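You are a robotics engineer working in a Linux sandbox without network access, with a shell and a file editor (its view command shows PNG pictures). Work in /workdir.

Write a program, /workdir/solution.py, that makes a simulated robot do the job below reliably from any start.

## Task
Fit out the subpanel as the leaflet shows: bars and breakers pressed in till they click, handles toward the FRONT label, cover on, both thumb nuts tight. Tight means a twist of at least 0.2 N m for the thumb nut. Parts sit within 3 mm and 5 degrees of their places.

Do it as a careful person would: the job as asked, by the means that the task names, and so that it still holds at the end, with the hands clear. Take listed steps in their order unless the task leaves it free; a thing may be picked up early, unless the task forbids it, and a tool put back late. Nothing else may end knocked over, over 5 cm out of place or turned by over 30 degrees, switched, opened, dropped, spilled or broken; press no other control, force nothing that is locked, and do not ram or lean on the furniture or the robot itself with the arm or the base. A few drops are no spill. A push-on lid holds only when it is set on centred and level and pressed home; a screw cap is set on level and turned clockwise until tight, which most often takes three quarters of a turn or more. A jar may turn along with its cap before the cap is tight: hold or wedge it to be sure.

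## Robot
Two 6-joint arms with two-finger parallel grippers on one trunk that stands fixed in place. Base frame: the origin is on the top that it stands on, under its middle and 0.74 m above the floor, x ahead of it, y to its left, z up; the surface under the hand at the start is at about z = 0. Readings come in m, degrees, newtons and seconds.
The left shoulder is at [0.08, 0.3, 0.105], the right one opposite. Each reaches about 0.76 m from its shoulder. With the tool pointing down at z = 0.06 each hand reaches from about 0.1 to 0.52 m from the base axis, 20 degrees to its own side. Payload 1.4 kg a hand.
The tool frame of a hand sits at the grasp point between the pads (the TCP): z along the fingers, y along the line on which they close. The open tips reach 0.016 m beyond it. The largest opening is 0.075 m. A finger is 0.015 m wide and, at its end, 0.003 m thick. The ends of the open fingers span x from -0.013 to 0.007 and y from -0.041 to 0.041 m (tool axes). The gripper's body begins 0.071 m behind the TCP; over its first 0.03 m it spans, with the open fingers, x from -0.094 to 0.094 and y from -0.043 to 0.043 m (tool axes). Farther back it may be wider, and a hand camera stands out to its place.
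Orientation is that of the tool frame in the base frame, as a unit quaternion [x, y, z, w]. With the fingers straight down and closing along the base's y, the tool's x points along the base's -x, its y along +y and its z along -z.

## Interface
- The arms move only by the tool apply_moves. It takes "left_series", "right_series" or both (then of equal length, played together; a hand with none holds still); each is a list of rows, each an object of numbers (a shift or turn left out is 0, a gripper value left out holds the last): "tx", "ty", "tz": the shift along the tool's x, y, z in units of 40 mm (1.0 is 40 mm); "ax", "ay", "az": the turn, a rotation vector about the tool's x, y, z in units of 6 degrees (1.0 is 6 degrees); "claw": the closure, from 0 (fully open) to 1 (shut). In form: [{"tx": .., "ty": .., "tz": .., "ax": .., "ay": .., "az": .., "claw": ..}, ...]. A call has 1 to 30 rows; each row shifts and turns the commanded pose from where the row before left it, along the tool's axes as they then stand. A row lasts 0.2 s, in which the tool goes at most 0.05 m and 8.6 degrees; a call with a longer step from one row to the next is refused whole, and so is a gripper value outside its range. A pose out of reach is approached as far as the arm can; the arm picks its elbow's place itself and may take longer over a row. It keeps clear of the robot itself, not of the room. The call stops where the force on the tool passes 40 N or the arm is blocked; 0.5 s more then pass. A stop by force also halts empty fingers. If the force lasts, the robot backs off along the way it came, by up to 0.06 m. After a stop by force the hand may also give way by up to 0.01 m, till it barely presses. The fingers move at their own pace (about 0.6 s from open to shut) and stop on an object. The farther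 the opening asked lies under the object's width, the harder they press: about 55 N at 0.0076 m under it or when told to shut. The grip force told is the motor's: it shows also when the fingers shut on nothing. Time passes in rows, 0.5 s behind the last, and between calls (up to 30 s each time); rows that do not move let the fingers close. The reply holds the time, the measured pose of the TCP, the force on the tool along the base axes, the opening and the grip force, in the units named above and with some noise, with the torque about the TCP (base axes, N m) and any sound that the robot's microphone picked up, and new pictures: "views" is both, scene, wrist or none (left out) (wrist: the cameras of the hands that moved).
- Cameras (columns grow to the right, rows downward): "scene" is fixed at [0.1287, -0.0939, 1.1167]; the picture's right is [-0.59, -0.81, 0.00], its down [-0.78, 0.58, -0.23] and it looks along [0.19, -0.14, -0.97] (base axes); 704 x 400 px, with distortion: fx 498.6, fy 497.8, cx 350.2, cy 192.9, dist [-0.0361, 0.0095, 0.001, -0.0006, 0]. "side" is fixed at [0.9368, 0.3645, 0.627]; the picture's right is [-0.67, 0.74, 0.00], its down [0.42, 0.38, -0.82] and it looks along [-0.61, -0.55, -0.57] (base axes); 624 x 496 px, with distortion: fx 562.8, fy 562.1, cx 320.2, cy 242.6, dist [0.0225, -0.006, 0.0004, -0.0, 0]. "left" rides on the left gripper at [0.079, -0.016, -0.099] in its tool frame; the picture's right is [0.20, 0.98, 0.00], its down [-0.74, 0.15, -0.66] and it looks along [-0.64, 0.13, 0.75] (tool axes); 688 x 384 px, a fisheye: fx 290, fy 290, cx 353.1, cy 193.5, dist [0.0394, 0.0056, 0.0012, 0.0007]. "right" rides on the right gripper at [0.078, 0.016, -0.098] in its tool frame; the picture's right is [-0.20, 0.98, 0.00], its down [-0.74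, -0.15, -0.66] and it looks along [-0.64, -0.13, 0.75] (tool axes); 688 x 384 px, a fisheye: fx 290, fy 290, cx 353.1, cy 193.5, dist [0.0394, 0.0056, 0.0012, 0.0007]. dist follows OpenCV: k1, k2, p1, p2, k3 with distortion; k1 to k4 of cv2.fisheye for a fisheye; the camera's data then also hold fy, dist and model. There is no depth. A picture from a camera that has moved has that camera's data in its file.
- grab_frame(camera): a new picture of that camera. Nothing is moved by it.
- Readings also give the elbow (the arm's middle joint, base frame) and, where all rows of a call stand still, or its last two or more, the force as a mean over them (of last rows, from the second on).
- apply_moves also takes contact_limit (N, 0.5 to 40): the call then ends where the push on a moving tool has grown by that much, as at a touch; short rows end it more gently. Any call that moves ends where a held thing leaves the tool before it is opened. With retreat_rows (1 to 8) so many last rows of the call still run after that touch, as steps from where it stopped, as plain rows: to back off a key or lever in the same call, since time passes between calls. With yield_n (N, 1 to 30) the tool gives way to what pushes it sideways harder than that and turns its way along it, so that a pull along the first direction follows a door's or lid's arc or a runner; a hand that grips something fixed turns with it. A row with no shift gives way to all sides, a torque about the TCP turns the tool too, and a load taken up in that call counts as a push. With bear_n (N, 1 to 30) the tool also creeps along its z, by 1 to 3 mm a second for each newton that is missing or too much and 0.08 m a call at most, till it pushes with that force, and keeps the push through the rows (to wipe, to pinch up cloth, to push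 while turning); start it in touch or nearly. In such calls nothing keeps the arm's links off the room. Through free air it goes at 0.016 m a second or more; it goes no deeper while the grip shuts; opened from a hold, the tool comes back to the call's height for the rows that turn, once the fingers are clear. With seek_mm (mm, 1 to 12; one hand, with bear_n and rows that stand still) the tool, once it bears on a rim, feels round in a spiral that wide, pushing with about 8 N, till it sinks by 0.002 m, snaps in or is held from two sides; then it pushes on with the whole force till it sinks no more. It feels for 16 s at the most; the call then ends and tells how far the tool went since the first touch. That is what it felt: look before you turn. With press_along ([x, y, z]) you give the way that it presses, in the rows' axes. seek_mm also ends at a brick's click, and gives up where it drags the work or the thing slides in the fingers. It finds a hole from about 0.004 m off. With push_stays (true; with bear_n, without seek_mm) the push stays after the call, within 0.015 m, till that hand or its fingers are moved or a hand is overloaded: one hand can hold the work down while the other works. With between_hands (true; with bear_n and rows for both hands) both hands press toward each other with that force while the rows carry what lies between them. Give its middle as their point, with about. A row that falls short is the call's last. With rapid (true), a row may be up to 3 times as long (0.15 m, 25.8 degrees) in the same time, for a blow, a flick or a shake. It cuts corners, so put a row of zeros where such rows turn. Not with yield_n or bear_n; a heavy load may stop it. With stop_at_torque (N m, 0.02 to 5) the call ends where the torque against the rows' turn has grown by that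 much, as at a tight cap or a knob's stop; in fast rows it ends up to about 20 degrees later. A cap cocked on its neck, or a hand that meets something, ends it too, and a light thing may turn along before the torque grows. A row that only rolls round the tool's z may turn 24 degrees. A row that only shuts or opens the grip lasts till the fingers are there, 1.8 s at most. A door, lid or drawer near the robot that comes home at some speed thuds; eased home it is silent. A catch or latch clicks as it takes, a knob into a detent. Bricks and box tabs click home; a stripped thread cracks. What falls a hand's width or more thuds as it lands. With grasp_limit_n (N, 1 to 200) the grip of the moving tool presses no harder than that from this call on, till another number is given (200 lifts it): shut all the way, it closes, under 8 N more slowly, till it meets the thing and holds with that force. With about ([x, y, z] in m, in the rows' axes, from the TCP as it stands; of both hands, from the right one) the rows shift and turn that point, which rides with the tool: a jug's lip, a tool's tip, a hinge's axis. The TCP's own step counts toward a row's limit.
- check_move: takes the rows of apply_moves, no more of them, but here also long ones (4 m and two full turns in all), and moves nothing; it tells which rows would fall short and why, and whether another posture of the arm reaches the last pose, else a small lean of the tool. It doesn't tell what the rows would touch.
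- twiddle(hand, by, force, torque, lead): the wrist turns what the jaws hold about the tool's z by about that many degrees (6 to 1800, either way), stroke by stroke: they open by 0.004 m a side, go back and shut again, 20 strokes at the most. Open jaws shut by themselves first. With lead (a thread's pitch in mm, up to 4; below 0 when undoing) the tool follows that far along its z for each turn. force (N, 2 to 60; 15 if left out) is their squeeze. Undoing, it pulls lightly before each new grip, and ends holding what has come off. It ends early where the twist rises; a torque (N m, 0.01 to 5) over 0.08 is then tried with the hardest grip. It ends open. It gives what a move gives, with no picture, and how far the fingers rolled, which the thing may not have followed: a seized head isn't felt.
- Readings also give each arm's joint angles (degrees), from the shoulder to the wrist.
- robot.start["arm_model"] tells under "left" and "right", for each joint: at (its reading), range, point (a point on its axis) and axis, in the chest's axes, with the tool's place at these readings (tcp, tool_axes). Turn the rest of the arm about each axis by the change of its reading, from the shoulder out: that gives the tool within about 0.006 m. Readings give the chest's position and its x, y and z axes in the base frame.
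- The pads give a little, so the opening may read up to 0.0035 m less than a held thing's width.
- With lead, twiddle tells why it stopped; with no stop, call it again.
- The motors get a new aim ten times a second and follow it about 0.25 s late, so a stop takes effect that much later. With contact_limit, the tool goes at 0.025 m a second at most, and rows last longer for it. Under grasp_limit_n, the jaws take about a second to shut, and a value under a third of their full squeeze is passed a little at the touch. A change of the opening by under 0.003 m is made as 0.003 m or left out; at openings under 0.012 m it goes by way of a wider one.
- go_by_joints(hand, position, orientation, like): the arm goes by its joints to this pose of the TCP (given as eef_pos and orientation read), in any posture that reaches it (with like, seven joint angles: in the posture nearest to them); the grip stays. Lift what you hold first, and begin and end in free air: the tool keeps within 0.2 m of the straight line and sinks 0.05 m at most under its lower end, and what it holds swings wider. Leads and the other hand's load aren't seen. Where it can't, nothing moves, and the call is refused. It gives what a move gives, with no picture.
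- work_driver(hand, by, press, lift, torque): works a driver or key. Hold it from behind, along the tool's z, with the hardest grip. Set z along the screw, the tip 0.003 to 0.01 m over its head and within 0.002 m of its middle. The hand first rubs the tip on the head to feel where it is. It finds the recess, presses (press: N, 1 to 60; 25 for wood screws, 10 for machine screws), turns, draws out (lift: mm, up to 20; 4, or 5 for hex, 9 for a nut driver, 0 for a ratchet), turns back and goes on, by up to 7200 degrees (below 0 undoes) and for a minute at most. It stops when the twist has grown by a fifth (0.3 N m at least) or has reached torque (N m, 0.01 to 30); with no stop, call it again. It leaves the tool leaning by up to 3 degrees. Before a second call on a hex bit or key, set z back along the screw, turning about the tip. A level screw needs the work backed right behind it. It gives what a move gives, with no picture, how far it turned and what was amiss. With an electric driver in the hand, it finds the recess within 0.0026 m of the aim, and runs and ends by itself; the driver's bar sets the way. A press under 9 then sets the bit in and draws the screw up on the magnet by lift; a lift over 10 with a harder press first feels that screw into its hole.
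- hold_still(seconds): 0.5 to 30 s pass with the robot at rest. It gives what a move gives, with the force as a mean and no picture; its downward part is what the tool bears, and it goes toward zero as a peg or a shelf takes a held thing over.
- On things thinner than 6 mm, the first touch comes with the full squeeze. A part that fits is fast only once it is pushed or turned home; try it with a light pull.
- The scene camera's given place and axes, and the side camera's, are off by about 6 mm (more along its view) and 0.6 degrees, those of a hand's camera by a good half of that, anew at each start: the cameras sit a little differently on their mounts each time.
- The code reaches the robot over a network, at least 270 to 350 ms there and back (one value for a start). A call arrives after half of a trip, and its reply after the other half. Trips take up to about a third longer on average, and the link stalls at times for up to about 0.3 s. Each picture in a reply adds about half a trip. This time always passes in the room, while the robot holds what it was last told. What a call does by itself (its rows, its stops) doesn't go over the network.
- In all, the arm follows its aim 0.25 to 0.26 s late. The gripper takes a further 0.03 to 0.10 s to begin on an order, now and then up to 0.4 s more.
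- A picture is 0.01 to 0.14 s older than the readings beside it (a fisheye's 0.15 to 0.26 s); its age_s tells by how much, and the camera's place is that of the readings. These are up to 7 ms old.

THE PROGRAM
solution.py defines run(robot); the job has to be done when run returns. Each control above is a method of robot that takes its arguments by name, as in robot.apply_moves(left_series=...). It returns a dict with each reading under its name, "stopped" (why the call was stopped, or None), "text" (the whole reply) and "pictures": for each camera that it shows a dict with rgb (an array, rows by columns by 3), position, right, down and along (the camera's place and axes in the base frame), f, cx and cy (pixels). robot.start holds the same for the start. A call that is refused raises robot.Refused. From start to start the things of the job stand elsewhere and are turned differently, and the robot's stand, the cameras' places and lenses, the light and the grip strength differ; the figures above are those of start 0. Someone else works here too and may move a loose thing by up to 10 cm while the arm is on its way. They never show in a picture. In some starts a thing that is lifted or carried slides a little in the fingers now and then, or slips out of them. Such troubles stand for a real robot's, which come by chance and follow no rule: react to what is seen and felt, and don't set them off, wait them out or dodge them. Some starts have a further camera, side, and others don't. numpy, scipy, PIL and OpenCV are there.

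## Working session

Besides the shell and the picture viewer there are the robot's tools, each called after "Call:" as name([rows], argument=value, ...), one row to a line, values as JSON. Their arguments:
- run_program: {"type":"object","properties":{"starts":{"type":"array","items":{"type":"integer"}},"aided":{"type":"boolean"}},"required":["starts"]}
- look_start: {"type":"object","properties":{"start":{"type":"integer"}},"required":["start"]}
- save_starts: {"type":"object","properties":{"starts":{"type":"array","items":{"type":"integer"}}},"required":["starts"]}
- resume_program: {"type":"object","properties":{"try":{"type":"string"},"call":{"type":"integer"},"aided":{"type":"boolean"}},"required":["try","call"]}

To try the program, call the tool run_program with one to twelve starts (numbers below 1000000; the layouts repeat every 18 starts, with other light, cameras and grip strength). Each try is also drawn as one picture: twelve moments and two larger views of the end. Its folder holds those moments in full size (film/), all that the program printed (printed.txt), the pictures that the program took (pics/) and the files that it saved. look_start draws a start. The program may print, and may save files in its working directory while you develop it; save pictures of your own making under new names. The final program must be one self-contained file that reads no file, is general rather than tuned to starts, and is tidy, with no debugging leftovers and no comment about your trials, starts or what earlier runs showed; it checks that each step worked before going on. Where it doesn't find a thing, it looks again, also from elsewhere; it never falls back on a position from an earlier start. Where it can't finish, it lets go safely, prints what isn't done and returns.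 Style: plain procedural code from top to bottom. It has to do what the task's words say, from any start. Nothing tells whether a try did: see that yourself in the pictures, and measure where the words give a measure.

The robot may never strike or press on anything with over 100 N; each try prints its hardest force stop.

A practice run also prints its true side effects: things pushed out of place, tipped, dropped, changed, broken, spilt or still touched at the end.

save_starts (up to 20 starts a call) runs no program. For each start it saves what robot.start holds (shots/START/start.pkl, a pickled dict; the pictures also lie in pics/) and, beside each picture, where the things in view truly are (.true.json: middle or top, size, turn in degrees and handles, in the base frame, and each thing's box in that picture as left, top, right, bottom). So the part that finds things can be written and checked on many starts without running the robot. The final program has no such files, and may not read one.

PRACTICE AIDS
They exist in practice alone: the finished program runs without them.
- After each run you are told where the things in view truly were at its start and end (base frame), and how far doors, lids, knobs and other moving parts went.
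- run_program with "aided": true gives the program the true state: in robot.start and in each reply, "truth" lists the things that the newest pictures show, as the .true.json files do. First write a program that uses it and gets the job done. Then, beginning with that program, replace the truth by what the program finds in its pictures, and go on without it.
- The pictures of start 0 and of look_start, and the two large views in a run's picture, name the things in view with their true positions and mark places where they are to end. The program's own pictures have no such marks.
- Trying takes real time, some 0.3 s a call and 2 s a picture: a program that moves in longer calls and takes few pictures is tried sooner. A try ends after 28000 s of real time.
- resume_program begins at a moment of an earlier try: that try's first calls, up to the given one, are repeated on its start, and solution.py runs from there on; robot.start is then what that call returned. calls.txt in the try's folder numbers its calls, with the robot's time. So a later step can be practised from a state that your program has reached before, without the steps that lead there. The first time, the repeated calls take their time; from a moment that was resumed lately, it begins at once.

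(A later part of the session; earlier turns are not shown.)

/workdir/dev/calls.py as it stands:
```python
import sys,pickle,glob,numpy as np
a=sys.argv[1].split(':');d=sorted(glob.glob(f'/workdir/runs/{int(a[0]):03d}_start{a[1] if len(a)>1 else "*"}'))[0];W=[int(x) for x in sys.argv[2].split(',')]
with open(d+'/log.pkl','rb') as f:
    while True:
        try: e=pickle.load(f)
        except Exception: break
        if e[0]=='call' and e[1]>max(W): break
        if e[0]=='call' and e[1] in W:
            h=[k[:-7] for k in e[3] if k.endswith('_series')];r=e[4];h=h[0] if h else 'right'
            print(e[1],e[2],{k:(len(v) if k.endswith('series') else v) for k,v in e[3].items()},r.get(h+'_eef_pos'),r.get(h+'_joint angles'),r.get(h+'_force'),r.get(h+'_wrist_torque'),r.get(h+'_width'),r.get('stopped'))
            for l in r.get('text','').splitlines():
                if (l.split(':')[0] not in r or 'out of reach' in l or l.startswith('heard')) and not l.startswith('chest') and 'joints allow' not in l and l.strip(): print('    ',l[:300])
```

```bash
cd /workdir; cat src/80_handling.py
```

```text
# ---------------------------------------------------------------- picking up and setting down

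FULL_GRIP = 200


def refute(thing):
    """Give up a thing that is not as it seemed, and be slower to believe in its like at that place."""
    room["refuted"].append((thing["kind"], where(thing)[:2, 3]))
    lose(thing)


def confirm(robot, arm, wanted):
    """Look, and make sure that these things are where they are thought to be."""
    for _ in range(2):
        picture, fits = look(robot, arm, wanted)
        strays = [thing for thing, fit in zip(wanted, fits) if not (fit and fit["good"])]
        if not strays:
            return picture
    if strays[0] is enclosure():
        room["surveyed"] = False
    elif not is_held(strays[0]) and not strays[0]["seated"]:
        if strays[0]["kind"] not in PAINT:
            recognise(picture, cameras[arm["hand"]], strays[0])
        refute(strays[0])
    raise Setback(f"the {strays[0]['kind']} part is not seen where it should be")


def settle_on(robot, arm, goal):
    """Go down the last stretch to a pose. If the arm comes to rest off it, go down again and allow for that."""
    aim = goal
    for tries in range(3):
        glide(robot, arm, aim, 0.006, load=UNLOADED)
        miss = (where(arm) - goal)[:3, 3]
        if norm(miss) > 0.012:
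            break
        if norm(miss / (0.0035, 0.0035, 0.0035 if miss[Z] < 0 else 0.002)) < 1 + tries / 2:
            return
        aim = shift(*-0.8 * miss) @ aim
        if norm(miss[:2]) > 0.0025 or miss[Z] < 0:
            hover(robot, arm, aim, 0.012)
    raise Setback("the fingers did not get round the part")


def close_on(robot, arm, part, grasp):
    """Shut the fingers on a part, which centres it between them, and check by their opening that they have it."""
    send(robot, arm, [], claw=1.0, still=2, grasp_limit_n=FULL_GRIP)
    if not -0.005 < arm["width"] - grasp["width"] < 0.004:
        refute(part)
        raise Setback(f"the fingers did not close on the {part['kind']} part as they should")
    twist = to_twist(inv(where(arm) @ PINCH) @ where(part) @ grasp["pose"] @ PINCH)
    pose = PINCH @ from_twist(twist * (1, 0, 1, not is_thin(grasp), 1, 0)) @ inv(grasp["pose"] @ PINCH)
    part["taken from"] = where(part)
    part.pop("fell at", None)
    roll = 0.7 if part["kind"] in BARS else 1.5 + abs(np.degrees(twist[3])) / 3
    reset_frame(part, arm, pose, about_tcp(pose, 1.5, 0.4, 1.5, roll, 2, 0.4))
    arm.update(holds=part, grasp=grasp, latched=False)


def open_up(robot, arm, gap, parent=None):
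    """Let go; the part then rests on the table, or in its parent."""
    part, arm["holds"] = arm["holds"], None
    reset_frame(part, parent, inv(where(parent)) @ where(part), spread(1.5, 1.5, 1.5, 1.5, 1.5, 1.5))
    send(robot, arm, [], claw=claw_for(arm["width"] + gap), still=2, grasp_limit_n=FULL_GRIP)


def lookalikes(part):
    """A bar's or a nut's pose, and then the others in which it would look much the same from afar."""
    pose, middle = where(part), shift(*part["shape"]["middle"])
    poses = pose @ middle @ spin(X, np.arange(0, 360, 180 if part["kind"] == "nut" else 90)) @ inv(middle)
    poses = poses @ spin(Z, 180 * (poses[:, Z, Y] < -0.7))
    if part["kind"] == "nut":
        stances = np.r_[STANCES["nut"][:2], spin(Z, np.arange(0, 360, 20)) @ STANCES["nut"][2]]
        poses = np.r_[poses, shift(*(pose @ middle)[:2, 3]) @ stances]
    lowest = transform(poses, part["shape"]["points"])[..., Z].min(1)
    return shift(z=lowest[0] - lowest) @ poses


def truer_pose(picture, camera, part):
    """A pose of a bar or a nut that the picture bears out clearly better than the one believed; or None."""
    poses, evidence = lookalikes(part), []
    for pose in poses:
        prior = on_table(pose, 2.5, 0.01 if is_round(part["kind"], pose) else 4) + spread(1.5, 1.5, 1.5, 0.7, 0.7, 0.7)
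        fit = fit_pose(picture, scenery(camera, [part]), part, inv(where(camera)) @ pose, prior)
        evidence.append(fit["count"] * (fit["support"] - 0.45) if fit else 0)
    evidence[0] = max(8, evidence[0] + 8, 1.22 * evidence[0])
    return poses[np.argmax(evidence)] if np.argmax(evidence) else None


def recognise(picture, camera, part):
    """Make sure, from close by, of a breaker's colour and the way its handle points, and of which side is up.

    A bar on end shows too little for that. At every third try the fingers are left to tell.
    """
    kind, pose = part["kind"], None
    on_end = kind in BARS and abs(where(part)[Z, X]) > 0.9
    if kind in PAINT:
        kind, turn = identify(compare(picture, camera, [part]), kind, relative(part, camera)[0])
        pose = where(part) @ spin(Z, turn) if (kind, turn) != (part["kind"], 0) else None
    elif kind != "cover" and not on_end and len(part["failures"]) % 3:
        pose = truer_pose(picture, camera, part)
    if pose is not None:
        part.update(kind=kind, shape=SHAPES[kind])
        reset_frame(part, None, pose, on_table(pose, 3, 0.01 if is_round(kind, pose) else 5) + part["fallen"] * TUMBLED)
        raise Setback(f"the {kind} part is not of the colour, or not the way round, that it seemed")


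def pick(robot, plan):
    """Fetch a part as planned, looking at it from above, from near by and in the fingers."""
    arm, part, grasp = plan["arm"], plan["part"], plan["grasp"]
    part["failures"].append((arm["hand"], grasp["number"]))
    turn_frame(part, plan["side"])
    take_turn(robot, arm)
    goal = where(part) @ plan["approach"]
    clear = -headroom(widen(height_map(), 0.012), goal[None], hand_points(arm["hand"], grasp["opening"]))[0] + 0.012
    travel(robot, arm, goal, max(clear, 0.045), claw=claw_for(grasp["opening"]), grasp_limit_n=FULL_GRIP)
    recognise(confirm(robot, arm, [part]), cameras[arm["hand"]], part)
    aside = where(part)[:3, Z] * (0.01, 0.01, 0) * (not part["fallen"])  # clear of the shoulders of a part that lies
    aside -= goal[:3, Y] * (aside @ goal[:3, Y])
    for rise in (0.04, 0.018, 0.018, 0.018)[int(clear < 0.06):]:
        hover(robot, arm, shift(*aside) @ where(part) @ plan["approach"], rise)
        confirm(robot, arm, [part])
        if rise < 0.02 and norm((where(arm) - where(part) @ plan["approach"])[:2, 3] - aside[:2]) < 0.005:
            break
    settle_on(robot, arm, where(part) @ plan["approach"])
    close_on(robot, arm, part, grasp)
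    lift(robot, arm, 0.03)
    look(robot, arm, [part])
    part.update(failures=[], fallen=False)


def hover(robot, arm, goal, rise):
    """Move the tool straight to so much above a pose."""
    joints = raised(arm, goal, rise)
    if joints is None:
        raise Setback("a pose is out of reach")
    move(robot, arm, joints, 0.012)


def rest_on_table(part):
    """Take it that a part which was let go has settled into the stance nearest to its pose."""
    pose = where(part)
    stance = max(STANCES[part["kind"]], key=lambda s: s[Z, :3] @ pose[Z, :3])
    pose = levelled(pose, stance)
    reset_frame(part, None, pose, on_table(pose, 2, 0.01 if is_round(part["kind"], pose) else 3))


def set_down(robot, arm, pose):
    """Set the held part on the table in this pose and check that it stays so."""
    part = arm["holds"]
    room["shunned"].append(pose[:2, 3])
    travel(robot, arm, pose @ inv(part["pose"]), 0.025)
    look(robot, arm, [part])
    glide(robot, arm, shift(z=0.006) @ pose @ inv(part["pose"]), 0.008)
    glide(robot, arm, pose @ inv(part["pose"]), 0.004, load=2.5 * DOWNWARD)
    move(robot, arm, arm["joints"], load=UNLOADED)
    open_up(robot, arm, 0.018)
    rest_on_table(part)
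    lift(robot, arm, 0.04)
    room["shunned"].pop()
    confirm(robot, arm, [part])


# ---------------------------------------------------------------- fitting the parts in

def tool_for(arm, pose):
    """The tool's pose, or poses, that give the held part this pose in the enclosure."""
    return where(enclosure()) @ pose @ inv(arm["holds"]["pose"])


def offset_from(part, pose):
    """The twist from a pose in the enclosure to a part, in the enclosure's axes."""
    at = shift(*pose[:3, 3])
    return to_twist(inv(where(enclosure()) @ at) @ where(part) @ inv(pose) @ at)


def line_up(robot, arm, pose, rises, tolerance, slant=(0, 0)):
    """Bring the held part down over a pose in the enclosure, looking at both at each of these heights."""
    part = arm["holds"]
    stations = [shift(*np.multiply(slant, rise - rises[-1]), rise) for rise in rises]
    travel(robot, arm, tool_for(arm, shift(z=-rises[0]) @ stations[0] @ pose), rises[0])
    confirm(robot, arm, [part, enclosure()])
    for higher, station in zip(stations, stations[1:]):
        back = station + (higher - station) * min(1, 0.012 / (higher - station)[Z, 3])
        for tries in range(4):
            if tries:
                glide(robot, arm, tool_for(arm, back @ pose), 0.008)
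            goal = tool_for(arm, station @ pose)
            glide(robot, arm, goal, 0.005, contact_limit=22)
            if (where(arm) - goal)[Z, 3] > 0.007 or apart(where(arm), goal)[0] > 0.015:
                room["surveyed"] &= not missing_kinds()
                raise Setback(f"something is in the way of the {part['kind']} part")
            confirm(robot, arm, [part, enclosure()])
            miss = offset_from(part, station @ pose)
            if norm(miss[:2]) + part["shape"]["radius"] * abs(miss[5]) / 2 < tolerance * (1 + tries / 3):
                break


def bear_on(robot, arm, poses, force, point=(0, 0, 0), step=0.005):
    """Take the held part through poses in the enclosure while a point of it pushes with a force along its axes."""
    poses = np.reshape(poses, (-1, 4, 4))
    tools, base = tool_for(arm, poses), where(enclosure())
    force = np.tile(base[:3, :3] @ force, (len(poses), 1))
    levers = transform(base @ poses, [point])[:, 0] - tools[:, :3, 3]
    return move(robot, arm, joints_for(arm, tools), step, load=np.c_[force, np.cross(levers, force)], still=1)


def press_home(robot, arm, tool, forces):
    """Push down at a pose of the tool, harder and harder, till a click is heard."""
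    for force in forces:
        if arm["latched"] or move(robot, arm, joints_for(arm, tool), 0.006, load=force * DOWNWARD, still=1)["stopped"]:
            break
    move(robot, arm, joints_for(arm, tool), 0.008, load=3 * DOWNWARD)


def fit_breaker(robot, arm, goal):
    """Set a breaker on its blade, then press on its shoulders: fingers that still held it could lever it off again."""
    part, pose = arm["holds"], goal["pose"]
    line_up(robot, arm, goal["aside"] @ pose, (0.075, 0.06, 0.02), 0.0014)
    glide(robot, arm, tool_for(arm, goal["aside"] @ pose), 0.004, load=UNLOADED)
    for force in (4, 9, 14):
        bear_on(robot, arm, pose, (0, 0, -force))
        if offset_from(part, pose)[Z] < 0.0025:
            break
    else:
        raise Setback(f"the {part['kind']} breaker does not go onto its blade")
    bear_on(robot, arm, pose, (0, 0, -1))
    flip = 180 * (part["pose"][Y, Y] < 0)
    open_up(robot, arm, 0.008, enclosure())
    tool = where(enclosure()) @ pose @ shift(z=0.04 + FINGERTIP) @ spin(Z, flip) @ DOWN
    glide(robot, arm, tool, 0.004, load=UNLOADED)
    press_home(robot, arm, tool, (14, 22, 29, 36, 42, 48))


def fit_bar(robot, arm, goal):
    """The pockets leave no play, so one corner goes in first, is slid against their walls, and the rest follows."""
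    pitch, roll, corner = BAR_PITCH, BAR_ROLL, transform(goal["turn"], BAR_CORNER * goal["corner"])
    line_up(robot, arm, tipped(goal, pitch, roll, (0.0035, 0.003, 0)), (0.04, 0.02, 0.009), 0.0015)
    glide(robot, arm, tool_for(arm, tipped(goal, pitch, roll, (0.0035, 0.003, 0.0015))), 0.004, load=UNLOADED)
    stages = [([tipped(goal, pitch, roll, (0, 0.003, 0.002))], (4, 0, 1), corner),
              ([tipped(goal, pitch, roll, (0, 0.001, 0.001))], (2, 3.5, 3), corner),
              ([tipped(goal, pitch * k / 3, roll, (0, 0.001, 0.001)) for k in (2, 1)], (4, 2, 1.5), corner),
              ([tipped(goal, 0, roll, (0, 0.001, 0.001), yaw) for yaw in (0, 1, -0.5, 1, 0)], (4, 2, 3), corner / 2),
              ([tipped(goal, 0, 0.6 * roll, (0, 0, 0.001), yaw) for yaw in (0, -1, 0.7, -0.5)], (1, 4.5, 2), (0, 0, 0)),
              ([tipped(goal, 0, roll * k / 5) for k in (3, 2, 1, 0)], (1, 2.5, 6), (0, 0, 0))]
    for poses, force, point in stages:
        bear_on(robot, arm, poses, force * (goal["corner"] - (0, 0, 1)), point)
    press_home(robot, arm, tool_for(arm, goal["pose"]), (10, 16, 24))
    if not arm["latched"]:
        raise Setback(f"the {arm['holds']['kind']} bar did not click in")
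    open_up(robot, arm, 0.009, enclosure())


def slant_past_shoulder(arm, pose):
    """How far the held part's way down to a pose must slant, for each unit of height, to miss the arm's shoulder."""
    points = transform(where(enclosure()) @ pose, part_points(arm["holds"]["shape"])) - shoulder(arm["hand"])
    nearest = min(points[:, :2], key=norm)
    return nearest / norm(nearest) @ where(enclosure())[:2, :2] * np.clip((0.085 - norm(nearest)) / 0.04, 0, 0.8)


def fit_cover(robot, arm, goal):
    """Lower the cover over the studs and the breakers' noses, rocking it a little so that it doesn't jam."""
    part, pose = arm["holds"], goal["aside"] @ goal["pose"]
    line_up(robot, arm, pose, (0.05, 0.036, 0.02), 0.001, slant_past_shoulder(arm, pose))
    glide(robot, arm, tool_for(arm, shift(z=0.008) @ pose), 0.004, load=UNLOADED)
    rocking = [shift(z=0.004) @ pose @ spin(X, a) @ spin(Y, b / 2) @ spin(Z, (a + b) / 3) for a, b in circle(2, 6)]
    bear_on(robot, arm, [*rocking, *rocking, goal["pose"]], (0, 0, -3))
    if offset_from(part, goal["pose"])[Z] > 0.006:
        raise Setback("the cover does not go over its studs")
    move(robot, arm, arm["joints"], load=UNLOADED)
    open_up(robot, arm, 0.013, enclosure())
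    reset_frame(part, enclosure(), goal["pose"], spread(1, 1, 1, 0.5, 0.3, 0.3))


def joined(shape, part, pose):
    """A shape with a part built into it."""
    return assemble(shape["solids"] + [solid(1000 * transform(pose, s["points"]), s["colour"]) for s in part["solids"]])


def fit_in(robot, arm, goal):
    """Put the held part into its seat, let go, and look whether it sits there."""
    part, seat, pose = arm["holds"], goal["seat"], goal["pose"]
    {"cover": fit_cover, "brass": fit_bar, "silver": fit_bar}.get(seat["kind"], fit_breaker)(robot, arm, goal)
    lift(robot, arm, 0.04)
    look(robot, arm, [part, enclosure()])
    miss = offset_from(part, pose)
    astray = max(norm(miss[:3]) / 0.003, part["shape"]["radius"] * norm(miss[3:]) / 0.004) > 1
    if astray if seat["kind"] == "cover" else not arm["latched"]:
        raise Setback(f"the {part['kind']} part does not sit in its place")
    SHAPES["enclosure"] = joined(SHAPES["enclosure"], part["shape"], pose)
    seat.update(part=part, done=True)
    part["seated"] = True
    if seat["kind"] != "cover":
        enclosure()["shape"] = SHAPES["enclosure"]
        things[:] = [thing for thing in things if thing is not part]


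# ---------------------------------------------------------------- the thumb nuts

NUT_GRASP = GRASPS["nut"][0]
NUT_PERCH = 0.0065  # how high over its seat a nut rests before its thread has taken


def around_stud(arm, seat, start, end):
    """Joint readings that roll the fingers round a nut, clockwise from above, between two angles of the last joint."""
    axis = where(enclosure()) @ shift(*seat["pose"][:2, 3], seat["part"]["pose"][Z, 3])
    joints = joints_for(arm, axis @ spin(Z, np.arange(360.0, -360, -4)) @ NUT_GRASP["pose"])
    within = room_in_joints(joints) > 1
    if not within.any():
        raise Setback("a nut is out of reach")
    first = np.where(within, np.abs(joints[:, 5] - start), np.inf)[:90].argmin()
    return joints[first:first + max(np.argmax((joints[first:, 5] > end) | ~within[first:]), 1)]


def has_taken(robot, arm, perched):
    """Give the held nut a first turn on its stud, and try with a light pull whether its thread has taken."""
    bear_on(robot, arm, perched @ spin(Z, -np.arange(0.0, 121, 5)), (0, 0, -5), step=0.03)
    bear_on(robot, arm, shift(z=0.004) @ perched @ spin(Z, -120), (0, 0, 3))
    return offset_from(arm["holds"], perched)[Z] < 0.003


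def start_nut(robot, arm, goal):
    """Set the held nut on its stud. Where it comes down on the stud's tip, tap around till it sinks lower."""
    nut, seat, pose = arm["holds"], goal["seat"], goal["pose"]
    line_up(robot, arm, pose, (0.045, 0.028, 0.016), 0.001)
    tip = np.inf
    for aside in [(0, 0), *circle(0.0013, 5), *circle(0.0024, 7)]:
        perched = shift(*aside, NUT_PERCH) @ pose
        if tip < np.inf:
            lift(robot, arm, 0.006)
            glide(robot, arm, tool_for(arm, shift(z=0.014) @ perched), 0.02)
        glide(robot, arm, tool_for(arm, shift(z=-0.001) @ perched), 0.004, load=UNLOADED)
        bear_on(robot, arm, perched, (0, 0, -4))
        height = offset_from(nut, pose)[Z]
        if height < tip - 0.002:
            if has_taken(robot, arm, perched):
                break
            tip = height
    else:
        raise Setback("the nut did not take on its stud")
    height = offset_from(nut, pose)[Z]
    move(robot, arm, arm["joints"], load=UNLOADED)
    open_up(robot, arm, 0.012, enclosure())
    reset_frame(nut, enclosure(), seat["pose"] @ shift(z=height), spread(0.3, 0.3, 1, 0.3, 0.3, 0.01))
    nut["seated"], seat["part"] = True, nut


def return_to_nut(robot, seat):
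    """Bring the open fingers of the better placed arm round a nut that is on its stud. Returns that arm."""
    nut = seat["part"]
    arm = min(arms.values(), key=lambda a: abs(norm(where(nut)[:2, 3] - shoulder(a["hand"])[:2]) - 0.27))
    take_turn(robot, arm)
    for rise in (0.04, 0.018):
        goal = tool_at(arm, around_stud(arm, seat, 0, 0)[0])
        travel(robot, arm, goal, rise, claw=claw_for(0.04), grasp_limit_n=FULL_GRIP)
        confirm(robot, arm, [enclosure()])
        fit = look(robot, arm, [nut])[1][0]
        if not fit or fit["support"] < 0.25:
            seat["part"], nut["seated"] = None, False
            lose(nut)
            raise Setback("a nut is no longer on its stud")
    settle_on(robot, arm, tool_at(arm, around_stud(arm, seat, 0, 0)[0]))
    return arm


def twist_tight(robot, arm, stroke):
    """Go through a stroke in small steps, and tell whether the twist has grown to well over what counts as tight."""
    twists = [0.0]
    for joints in stroke:
        reply = move(robot, arm, joints, 0.01, load=2 * DOWNWARD, still=2)
        twists.append(reply[arm["hand"] + "_wrist_torque"][Z])
        if min(twists[-2:]) > 0.42 or min(twists[-5:]) > 0.3:
            return True
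    return False


def tighten(robot, arm, seat):
    """Run a nut down its stud with a light grip, stroke by stroke; once it resists, twist it on with a hard one."""
    nut, resists = seat["part"], False
    for _ in range(30):
        move(robot, arm, around_stud(arm, seat, -100, arm["joints"][5])[::-1], 0.03)
        loosen(nut, spread(0.1, 0.1, 0.8, 0.1, 0.1, 0.01))
        confirm(robot, arm, [nut])
        stroke = around_stud(arm, seat, -100, 90)
        send(robot, arm, [], claw=1.0, still=1, grasp_limit_n=FULL_GRIP if resists else 12)
        if resists:
            seat["done"] = twist_tight(robot, arm, stroke[1:13]) and offset_from(nut, seat["pose"])[Z] < 0.002
            resists = False
        else:
            resists = bool(move(robot, arm, stroke, 0.03, load=2 * DOWNWARD, stop_at_torque=0.12)["stopped"])
        if resists or seat["done"]:
            move(robot, arm, arm["joints"], load=UNLOADED)
        send(robot, arm, [], claw=claw_for(0.037), still=2, grasp_limit_n=FULL_GRIP)
        if seat["done"]:
            lift(robot, arm, 0.03)
            return
    raise Setback("a nut does not get tight")
```

```bash
cd /workdir; cat src/90_main.py src/67_fallen.py src/55_motion.py
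```

```text
# ---------------------------------------------------------------- the job

PATIENCE = 24  # moves in a row that may pass without a part getting into its seat
LOOKS_IN_VAIN = 200  # after so many a part is taken to be gone


def next_plan():
    """A plan for a part that has fallen onto others, for one that is due, or for one that stands in its way."""
    fallen = [part for part in loose_parts() if part["fallen"]]
    due = [part for part in loose_parts() if is_due(part)]
    others = [part for part in loose_parts() if not is_due(part) and part["kind"] != "cover"]
    near = [part for part in others if any(apart(where(part), where(d))[0] < 0.11 for d in due)]
    return choose_plan(fallen) or makeshift_plan(fallen) or choose_plan(due) or choose_plan(near) or makeshift_plan(due)


def deliver(robot, arm):
    """Take the held part to its seat, or set it down so that it is easier to fetch for that."""
    goal = choose_goal(arm)
    if not goal["seat"]:
        set_down(robot, arm, goal["pose"])
        return
    tries = len(goal["seat"]["failures"])
    goal["aside"] = shift(*circle(0.001 * (tries > 1), 7)[3 * tries % 7])  # in case the camera keeps erring one way
    goal["seat"]["failures"].append((arm["hand"], grasp_in_use(arm)["number"]))
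    if goal["seat"]["kind"] == "nut":
        start_nut(robot, arm, goal)
        tighten(robot, arm, goal["seat"])
    else:
        fit_in(robot, arm, goal)


def advance(robot):
    """Do the next thing that the job needs."""
    if not room["surveyed"] or not enclosure():
        survey(robot)
    if not enclosure():
        raise Setback("the enclosure is not found")
    loose_nuts = [seat for seat in seats if seat["part"] and not seat["done"]]
    if loose_nuts:
        tighten(robot, return_to_nut(robot, loose_nuts[0]), loose_nuts[0])
        return
    if not any(arm["holds"] for arm in arms.values()):
        plan = next_plan()
        if plan is None:
            for part in filter(is_due, loose_parts()):
                refute(part)
            room["surveyed"] = False
            raise Setback("no part that is due is found within reach")
        pick(robot, plan)
    deliver(robot, next(arm for arm in arms.values() if arm["holds"]))


def draw_back(robot):
    """Get the hands clear of whatever they were working on."""
    for arm in arms.values():
        if not is_parked(arm):
            move(robot, arm, arm["joints"], load=UNLOADED)
            if not arm["holds"]:
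                send(robot, arm, [], claw=claw_for(arm["width"] + 0.012), still=2, grasp_limit_n=FULL_GRIP)
            lift(robot, arm, max(0.02, 0.13 - where(arm)[Z, 3]))
            if arm["holds"]:
                look(robot, arm, [arm["holds"]])


def attempt(robot, action, *arguments):
    """Carry out an action and tell whether it went through."""
    try:
        action(robot, *arguments)
    except (Setback, ValueError, robot.Refused) as trouble:
        print("Setback:", trouble)
        return False
    return True


def work(robot):
    idle = 0
    while idle < PATIENCE and len(room["in vain"]) < LOOKS_IN_VAIN and not all(seat["done"] for seat in seats):
        done = sum(seat["done"] for seat in seats)
        if not attempt(robot, advance):
            attempt(robot, draw_back)
        idle = 0 if sum(seat["done"] for seat in seats) > done else idle + 1


def run(robot):
    set_up(robot.start)
    seats[:] = list_seats()
    room["fixed"] = np.full(MAP_SIZE, TALL, np.float32)
    for hand, arm in arms.items():
        sight(robot.start["pictures"][hand], cameras[hand], arm)
    work(robot)
    for arm in arms.values():
        if arm["holds"]:
            attempt(robot, set_down, arm, arm["holds"]["taken from"])
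        attempt(robot, park, arm)
    undone = [seat["kind"] for seat in seats if not seat["done"]]
    print("Not done: " + ", ".join(undone) if undone else "The subpanel is fitted out.")


# ---------------------------------------------------------------- finding a part that has fallen onto other things
# It may lie in any pose, so many poses are tried, and improved, against several views at once.

TUMBLED = spread(2, 2, 2, 3, 3, 3)
VIEW_ERROR = spread(0.8, 0.8, 0.8, 0.4, 0.4, 0.4)


def aspect(picture, shape, turn, random):
    """How a shape looks when turned so: points on its faces, with colour and area, and points on its edges."""
    distance = 0.15 + 2 * shape["radius"]
    pose = shift(z=distance) @ turn @ shift(*-shape["middle"])
    frame, background = {"shape": shape}, {"table": shift(z=9.0) @ DOWN, "bodies": []}
    rays = np.c_[random.uniform(-1, 1, (2500, 2)) * shape["radius"], np.full(2500, distance)]
    rays /= norm(rays, axis=1, keepdims=True)
    depth, body, _, colour, _ = cast({**background, "bodies": [(frame, pose)]}, rays)
    hits = np.flatnonzero(body == 0)
    share = (colour[hits, :1] == colour[hits, 0]).sum(1) ** 0.5
    chosen = random.choice(len(hits), 48, p=1 / share / (1 / share).sum())
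    areas = share[chosen] / share[chosen].sum() * 4 * len(hits) / len(rays)
    chosen, edges = hits[chosen], outline(picture, background, frame, pose, 1.5)
    rim = random.choice(len(edges["points"]), 64, len(edges["points"]) < 64)
    return {"way": turn[Z, :3], "faces": transform(inv(pose), rays[chosen] * depth[chosen, None]), "areas": areas,
            "colours": colour[chosen], "edges": edges["points"][rim], "across": edges["across"][rim] @ turn[:2, :3]}


def aspects_of(picture, shape):
    """The aspects of a shape from all round, with its colours numbered. Areas go by its radius."""
    random, steps = np.random.default_rng(0), np.arange(0.5, 160)
    turns = spin(X, np.degrees(np.arccos(1 - steps / 80))) @ spin(Z, 137.5 * steps)
    every = [aspect(picture, shape, turn, random) for turn in turns]
    aspects = {key: np.array([one[key] for one in every]) for key in every[0]}
    palette, numbers = np.unique(aspects["colours"].reshape(-1, 3), axis=0, return_inverse=True)
    return {**aspects, "palette": palette, "colours": numbers.reshape(len(turns), -1), "shape": shape}


def is_paint(colours):
    return (np.asarray(colours)[..., None, :] == list(PAINT.values())).all(-1).any(-1)


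def blurred(view, palette, blur):
    """A view with the merit of each colour, and the slope of the brightness, at every pixel and at this blur."""
    merits = [(view["odd"] - 1.6 * misfit(view["seen"], colour)) * view["shown"] for colour in palette]
    merits = [cv2.GaussianBlur(np.float32(sharp).reshape(view["size"]), (0, 0), blur / 2).ravel() for sharp in merits]
    slopes = colour_slopes({"rgb": view["picture"]["rgb"]}, blur).reshape(-1, 2, 4)[..., :3].sum(-1)
    return {**view, "merits": np.array(merits), "slopes": slopes}


def meet_view(view, points):
    """The pixels of points given in the camera's frame, their numbers in the view, and which of them would show."""
    pixels = project(view["picture"], points)
    numbers = np.where(in_picture(view["picture"], pixels, 1), np.rint(pixels).astype(int) @ (1, view["size"][1]), 0)
    return pixels, numbers, view["shown"][numbers] & (norm(points, axis=-1) < view["depth"][numbers] + 0.004)


def agreement(view, aspects, poses):
    """For each pose of a part: how far its colours explain a blurred view, and its edges are found there."""
    poses = inv(view["eye"]) @ poses
    ways = np.einsum("ki,kij->kj", transform(poses, [aspects["shape"]["middle"]])[:, 0], poses[:, :3, :3])
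    k = (ways @ aspects["way"].T).argmax(1)
    _, numbers, shows = meet_view(view, transform(poses, aspects["faces"][k]))
    weights = aspects["areas"][k] * (1 + 2 * is_paint(aspects["palette"]))[aspects["colours"][k]]
    explained = (view["merits"][aspects["colours"][k], numbers] * shows * weights).sum(1)
    pixels, numbers, shows = meet_view(view, transform(poses, aspects["edges"][k]))
    across = project(view["picture"], transform(poses, aspects["edges"][k] + 0.001 * aspects["across"][k])) - pixels
    slopes = view["slopes"][numbers]
    sharpness = np.abs((slopes * across).sum(-1)) / (norm(across, axis=-1) + 1e-9)
    found = np.minimum(sharpness / 0.3, 1) * (sharpness / (norm(slopes, axis=-1) + 1e-9)) ** 4
    return explained + ((1.4 * found - 0.4) * shows).mean(1)


def pose_scores(views, aspects, poses):
    return np.concatenate([np.mean([agreement(view, aspects, some) for view in views], 0)
                           for some in np.array_split(poses, len(poses) // 1000 + 1)])


def random_turns(random, sigmas):
    """Pure turns, each by a random rotation vector of about this size in degrees."""
    turns = np.tile(np.eye(4), (len(sigmas), 1, 1))
    turns[:, :3, :3] = Rotation.from_rotvec(random.normal(size=(len(sigmas), 3)) * sigmas, degrees=True).as_matrix()
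    return turns


def first_poses(views, aspects, part, place, random):
    """Poses around a place that rest on what is known there.

    Some are any way round, with the part's most telling colour where the views show it; some are much as it last was.
    """
    colour = PAINT.get(part["kind"], part["shape"]["solids"][0]["colour"])
    spots = places_around(place, 0.14, 0.004)
    spots = np.concatenate([np.c_[spots, np.full(len(spots), z)] for z in np.arange(0.002, 0.12, 0.004)])
    votes = np.zeros(len(spots))
    for view in views:
        _, numbers, shows = meet_view(view, transform(inv(view["eye"]), spots))
        votes += np.maximum(blurred(view, [colour], 3)["merits"][0, numbers], -0.3) * shows
    spots = spots[np.argsort(-votes)]
    marks = aspects["faces"][(aspects["palette"][aspects["colours"]] == colour).all(-1)]
    points, heights = random.choice(aspects["faces"].reshape(-1, 3), 150), map_things()
    lowest, highest, poses = -widen(-heights, 0.004), widen(heights, 0.008), []
    for _ in range(20):
        marked = (shift(*spots[(600 * random.random(2000) ** 2).astype(int)].T)
                  @ random_turns(random, np.full((2000, 3), 500)) @ shift(*-random.choice(marks, 2000).T))
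        poses += [marked[(headroom(lowest, marked, points) > -0.007) & (headroom(highest, marked, points) < 0.008)]]
        moves = shift(*(place - where(part)[:2, 3] + 0.05 * random.normal(size=(400, 2))).T)
        poses += [moves @ where(part) @ random_turns(random, np.tile((18, 8, 15), (400, 1)))]
        poses[-1][:, Z, 3] -= headroom(heights, poses[-1], points)
    return np.concatenate(poses)


def distinct(poses, shape):
    """The poses, less those that are much like an earlier one."""
    marks = transform(poses, shape["middle"] + shape["radius"] * np.eye(4, 3)).reshape(len(poses), -1)
    return poses[np.sort(np.unique(np.round(marks / (0.4 * shape["radius"])), axis=0, return_index=True)[1])]


def likely_poses(views, part, place):
    """Some poses of a lost part, around a place, that suit the views well; and their scores."""
    random, shape = np.random.default_rng(len(room["refuted"])), part["shape"]
    aspects = aspects_of(views[-1]["picture"], shape)
    poses = first_poses(views, aspects, part, place, random)
    for count, variants, rounds, blur in ((400, 8, 4, 5), (130, 12, 6, 3), (40, 20, 8, 2), (10, 40, 10, 1.3)):
        soft = [blurred(view, aspects["palette"], blur) for view in views]
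        poses = distinct(poses[np.argsort(-pose_scores(soft, aspects, poses))], shape)[:count]
        for _ in range(rounds):
            tries = np.repeat(poses, variants, 0)
            sizes = 0.0012 * blur * random.random((len(tries), 1)) * (random.random((len(tries), 6)) < 0.5)
            sizes[::variants] = 0
            pivots = shift(*random.choice(shape["points"], len(tries)).T)
            turns = pivots @ random_turns(random, np.degrees(sizes[:, 3:] / shape["radius"])) @ inv(pivots)
            tries = tries @ shift(*random.normal(0, sizes[:, :3]).T) @ turns
            scores = pose_scores(soft, aspects, tries).reshape(-1, variants)
            poses = tries[np.arange(len(poses)) * variants + scores.argmax(1)]
    return poses, scores.max(1)


def polished(views, part, pose):
    """Fit a pose to one view after another. Returns it, and how far its edges and its paint are found in them."""
    shape, prior, evidence = part["shape"], 2 * TUMBLED, 0.0
    views = sorted(views, key=lambda v: -len(outline(v["picture"], v["scene"], part, inv(v["eye"]) @ pose)["points"]))
    for number, view in enumerate(views[:3] + views):
        fit = fit_pose(view["picture"], view["scene"], part, inv(view["eye"]) @ pose, prior + VIEW_ERROR)
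        if fit and number < 3:
            pose, prior = view["eye"] @ fit["pose"], fit["posterior"] + VIEW_ERROR
        elif fit:
            pixels, _, colour, _ = cover_up(view, shape, fit["pose"])
            paint = (view["odd"][pixels] - misfit(view["seen"][pixels], colour)) @ is_paint(colour)
            size = shape["radius"] * view["picture"]["f"] / norm(transform(fit["pose"], shape["middle"]))
            evidence += (fit["count"] * (fit["support"] - 0.4) + 30 * paint / size) / size
    return pose, evidence / len(views)


def likeliest_pose(whole, views, part, place):
    """The pose of a lost part that the scene camera's view and the near ones bear out best; and how well they do."""
    poses, scores = likely_poses([whole, *views], part, place)
    pose, evidence = max((polished(views, part, pose) for pose in poses), key=lambda result: result[1])
    return pose, scores.max() + evidence / 2


# ---------------------------------------------------------------- moving

UNLOADED = np.zeros(6)
DOWNWARD = np.array([0, 0, -1.0, 0, 0, 0])


class Setback(Exception):
    """A step did not go as planned."""


def claw_for(width):
    return float(np.clip(1 - width / 0.075, 0, 1))


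def keep_above(place, radius):
    """Leave room for a stray part around a place till the table has been surveyed again."""
    room.update(fixed=np.maximum(room["fixed"], draw_blocks([pillar(place, radius, 0.1)])), surveyed=False)


def lose(thing):
    """Give up a thing's place."""
    keep_above(where(thing)[:2, 3], 0.13 + thing["shape"]["radius"])
    for other in things:
        other["lost"] |= other is thing or other["parent"] is thing
    for arm in arms.values():
        if arm["holds"] is thing:
            arm["holds"], thing["fell at"] = None, where(thing)[:2, 3]
            reset_frame(thing, None, where(thing), MODEL_ERROR)


def last_place(thing):
    """Where a lost thing left the fingers or, if it didn't, where it was last thought to be."""
    return thing.get("fell at", where(thing)[:2, 3])


def follow(arm, reply):
    """Take in a reply. Where the robot has dropped the pose that it was told, aim on from where it stands."""
    take_readings(reply)
    if reply["stopped"]:
        arm.update(aim=read_tool(reply, arm["hand"]), adrift=True)
    elif "out of reach" in reply["text"]:
        arm.update(aim=forward(arm["hand"], arm["joints"] + arm["sag"]), adrift=True)
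    for sound in re.findall("snap|click|pop", " ".join(re.findall("heard:.*", reply["text"]))):
        arm["latched"] = sound != "pop"
    if arm["holds"] and arm["width"] < 0.5 * arm["grasp"]["width"]:
        lose(arm["holds"])
        raise Setback("a part has slipped out of the fingers")


def send(robot, arm, aims, claw=None, still=0, **options):
    """Command the tool through these poses, one row each. Returns the last reply."""
    rows = []
    for aim in [*aims, *[aims[-1] if len(aims) else arm["aim"]] * still]:
        twist = to_twist(inv(arm["aim"]) @ aim)
        rows.append(dict(zip(("tx", "ty", "tz", "ax", "ay", "az"),
                             map(float, np.r_[twist[:3] / 0.04, np.degrees(twist[3:]) / 6]))))
        arm["aim"] = aim
    if claw is not None:
        rows[0]["claw"] = claw
    while rows:
        now, rows = rows[:30], rows[30:]
        reply = robot.apply_moves(**{arm["hand"] + "_series": now}, **options)
        follow(arm, reply)
        if reply["stopped"] or "out of reach" in reply["text"]:
            break
    return reply


def paced(arm, commands, step):
    """Poses for joint commands, spaced evenly by at most a step a row and eased at both ends."""
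    start = inverse(arm["hand"], arm["aim"])
    path = np.r_[[start if np.isfinite(start).all() else arm["joints"]], commands]
    path = np.concatenate([path[:1]] + [np.linspace(a, b, int(np.abs(b - a).max() / 3) + 2)[1:]
                                        for a, b in zip(path, path[1:])])
    poses = forward(arm["hand"], path)
    moves = np.array([apart(a, b) for a, b in zip(poses, poses[1:])])
    length = np.r_[0, np.cumsum(np.maximum(moves[:, 0] / step, moves[:, 1] / min(7.5, 400 * step)) + 1e-9)]
    strides = np.r_[0.5, np.ones(int(length[-1])), 0.5, 0.2]
    marks = np.cumsum(strides) / strides.sum() * length[-1]
    return forward(arm["hand"], np.array([np.interp(marks, length, angles) for angles in path.T]).T)


def move(robot, arm, way, step=0.035, load=None, **options):
    """Take the joints through these readings, making up for their sag and friction.

    With load (force and torque about the TCP in base axes, one or one for each reading) the tool bears on what
    it touches. Without, it is in free air, and how far it falls short is remembered as sag.
    """
    way = np.atleast_2d(way)
    strides = np.diff(np.r_[[arm["joints"]], way], axis=0)
    if not (np.abs(strides) < 90).all():
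        raise Setback("a pose is out of reach")
    heading = np.clip(strides / 0.04, -1, 1)
    commands = way + arm["sag"] + STICTION * heading
    if load is not None:
        commands = commands + load @ jacobian(arm["hand"], way[-1]) / STIFFNESS
    commands = np.clip(commands, JOINT_LOW + (0, 0, 15, 0, 0, 0) + 0.3, JOINT_HIGH - 0.3)
    reply = send(robot, arm, paced(arm, commands, step), **options)
    if load is None:
        if reply["stopped"]:
            raise Setback("the arm was stopped on its way: " + str(reply["stopped"]))
        miss = commands[-1] - STICTION * heading[-1] - arm["sag"] - arm["joints"]
        arm["sag"] = np.clip(arm["sag"] + miss * np.abs(heading[-1]) * (np.abs(miss).max() < 5), -5, 5)
        arm["adrift"] |= np.abs(miss).max() > 2.5
    return reply


def glide(robot, arm, goal, step=0.012, **options):
    """Move the tool straight to a pose."""
    way = joints_for(arm, between(where(arm), goal))
    if room_in_joints(way[-1]) < -2:
        raise Setback("a pose is out of reach")
    return move(robot, arm, way[np.isfinite(way).all(1)], step, **options)


def lift(robot, arm, rise, **options):
    """Raise the tool straight up, leaning it only as far as the joints demand."""
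    here = where(arm)
    way = [raised(arm, here, height) for height in np.linspace(0, rise, int(rise / 0.012) + 2)[1:]]
    return move(robot, arm, [joints for joints in way if joints is not None] or arm["joints"], 0.015, **options)


def realign(robot, arm):
    """Tell an arm in free air its aim outright, since a stop leaves that aim known only roughly."""
    aim = arm["aim"]
    try:
        reply = robot.go_by_joints(hand=arm["hand"], position=aim[:3, 3].tolist(), like=list(arm["told"]),
                                   orientation=Rotation.from_matrix(aim[:3, :3]).as_quat().tolist())
    except robot.Refused:
        return
    arm["adrift"] = False
    follow(arm, reply)
    arm["sag"] = np.clip(np.nan_to_num(inverse(arm["hand"], aim) - arm["joints"]), -2, 2)


def travel(robot, arm, goal, rise=0.0, **options):
    """Take the tool to a pose, or to so much above it, by a way that is clear of everything."""
    if arm["adrift"]:
        realign(robot, arm)
    way = find_way(arm, goal, rise)
    if way is None:
        raise Setback("no clear way was found")
    move(robot, arm, way, **options)
    if apart(where(arm), tool_at(arm, way[-1]))[0] > 0.04:
        raise Setback("the arm did not get to where it was sent")


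def slack_of(thing):
    """How far a thing may have slid, in the fingers or on what it rests on, since it was last seen."""
    if is_held(thing):
        return about_tcp(thing["pose"], 3, 0.3, 3, 0.3 if thing["kind"] in BARS else 1, 6, 1)
    turn = 0.01 if is_round(thing["kind"], where(thing)) else 0.25 / thing["shape"]["radius"]
    return on_table(where(thing), 4, turn) + spread(1, 1, 1.5, turn / 4, turn / 4, 0.01)


def is_central(thing, camera):
    """Whether a thing lies well within a hand camera's view."""
    x, y, z = transform(relative(thing, camera)[0], thing["shape"]["middle"])
    return abs(x) < 1.3 * z + thing["shape"]["radius"] / 3 and abs(y) < 0.6 * z + thing["shape"]["radius"] / 3


def look(robot, arm, wanted=()):
    """Take a picture with the hand's camera and learn from all that it shows. Returns it and the wanted fits."""
    picture = send(robot, arm, [], still=1, views="wrist")["pictures"][arm["hand"]]
    camera = cameras[arm["hand"]]
    if not arm["holds"] and arm["width"] > 0.01:
        sight(picture, camera, arm)
    fits = [sight(picture, camera, thing, slack_of(thing)) for thing in wanted]
    fits = [fit if not fit or fit["good"] else sight(picture, camera, thing, 12 * slack_of(thing))
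            for thing, fit in zip(wanted, fits)]
    others = [t for t in things if not t["lost"] and not any(t is w for w in wanted) and is_central(t, camera)]
    others.sort(key=lambda t: norm(relative(t, camera)[0][:3, 3]) / t["shape"]["radius"])
    for thing in others[:4 - len(wanted)]:
        sight(picture, camera, thing)
    return picture, fits
```

```bash
cd /workdir; export OMP_NUM_THREADS=1; python dev/lg.py 043:201 272,273,520,522,533,534 "plain='both',on='sil'" 2>&1 | tail -5; python dev/tv.py 043:201 255-285,495-540 | cut -c1-220 | head -120
```

```text
[256] inspect [605. 495.] 0
[256] inspect [575. 575.] 0
[266] == recover silver 5 score 0.95 up [0.1 -1 -0.1] [320. -83. 42.]
[269] surveyed missing [] real 919
[269] == silver st4 [312 -79] right g65/18 cost 9.3 real 920 cpu 191 t 898
[272] look sil 0.25/4.1/301 BAD
[273] look sil 0.32/4.3/168 BAD
[273] LOST silver [312. -79. 43.]
[273] PRINT Setback: the silver part is not seen where it should be
[273] == draw back
[276] == survey ['silver']
[279] inspect [315. -79.] 0
[282] inspect [264. 146.] 0
[504] == recover silver 5 score 1.50 up [0 -0.9 -0.4] [316. -84. 45.]
[514] == recover silver 5 score 1.12 up [0 -0.8 -0.5] [317. -82. 44.]
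[517] surveyed missing [] real 1895
[517] makeshift
[517] == silver st2 [312 -83] right g43/38 cost -0.7 real 1897 cpu 467 t 2029
[520] look sil 0.57/2.5/477
[522] look sil 0.59/3.0/485
[525] PRINT Setback: the fingers did not get round the part
[525] == draw back
[528] makeshift
[528] == silver st2 [310 -87] left g48/17 cost -0.2 real 1921 cpu 471 t 2057
[533] look sil 0.37/6.6/482 BAD
[534] look sil 0.35/5.1/443 BAD
[534] LOST silver [310. -87. 51.]
[534] PRINT Setback: the silver part is not seen where it should be
[534] == draw back
[537] == survey ['silver']
[540] inspect [610. 95.] 0
```

View /workdir/v/m1.png

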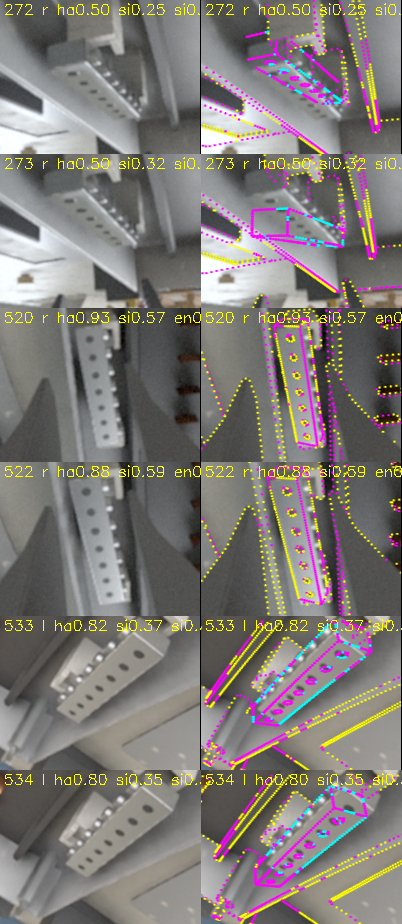

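```bash
cd /workdir; export OMP_NUM_THREADS=1; python dev/calls.py 043:201 523,524,525 | cut -c1-600; cat dev/hooks.py | head -80; cat build.py
```

```text
523 apply_moves {'right_series': 5} [0.3211, -0.1023, 0.0708] [45.0, 21.0, 0.0, 93.0, 68.1, 94.5, -47.0] [2.1, 0.8, 5.9] [0.04, -0.03, 0.05] 0.0333 None
524 apply_moves {'right_series': 5} [0.3212, -0.1028, 0.0695] [45.0, 20.5, 0.0, 93.8, 67.2, 94.6, -47.1] [-1.6, 0.4, 11.3] [0.09, -0.11, 0.02] 0.0331 None
525 apply_moves {'right_series': 6} [0.3208, -0.1029, 0.0691] [45.2, 19.7, 0.0, 95.1, 65.9, 94.8, -47.0] [-3.4, 0.7, 15.6] [0.11, -0.16, 0.04] 0.0331 None

# ================= development hooks =================
import pickle as _pk, time as _tm
np.set_printoptions(precision=2,suppress=True,linewidth=200)
_LOG=[];_N=[0];_FITS=[]
def mm(T): t=to_twist(T);return np.r_[t[:3]*1000,np.degrees(t[3:])].round(2)
def kind_of(t):
    n=t['name']
    return n.split()[0] if 'breaker' in n or 'bar' in n else 'enclosure' if 'enclosure' in n else 'cover' if 'cover' in n else 'nut' if 'nut' in n else None
def tpose(t,flip=0):
    R=spin(Z,t['yaw'])
    if t['tilt']>45: R=R@(spin(X,90 if flip else -90) if 'bar' in t['name'] else spin(Y,90 if flip else -90))
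    return shift(*t['centre'])@R@shift(z=-t['size'][2]/2)
class _Spy:
    def __init__(s,robot): s._r=robot;s.start=robot.start;s.Refused=robot.Refused;_pk.dump(('start',{a:b for a,b in robot.start.items() if a!='pictures'}),open('log.pkl','ab'))
    def __getattr__(s,name):
        f=getattr(s._r,name)
        def g(**k):
            r=f(**k);_N[0]+=1
            for c,p in r.get('pictures',{}).items(): p['call']=_N[0];p['name']=c
            with open('log.pkl','ab') as o: _pk.dump(('call',_N[0],name,k,dict({a:b for a,b in r.items() if a!='pictures'},cams=list(r.get('pictures',{})))),o)
            return r
        return g
_sight=sight
def sight(picture,camera,frame,*a,**k):
    fit=_sight(picture,camera,frame,*a,**k)
    if fit:
        with open('log.pkl','ab') as o: _pk.dump(('fit',picture.get('call',0),picture.get('name'),frame.get('kind','hand'),dict(fit,edges=dict(points=fit['edges']['points'].astype(np.float32)))),o)
    return fit
import sys,glob
parts=[open(f).read() for f in sorted(glob.glob('/workdir/src/*.py'))]
text=''.join(parts).rstrip()+'\n'
if sys.argv[1:]: text=text.replace('np.sqrt(strayed @ firmness @ strayed)}','np.sqrt(strayed @ firmness @ strayed), "edges": edges, "agreed": agreed}')
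for f in sys.argv[1:]: text+='\n\n'+open('/workdir/dev/'+f+'.py').read()
open('/workdir/solution.py','w').write(text);compile(text,'solution.py','exec');print(len(text.splitlines()),'lines')
```

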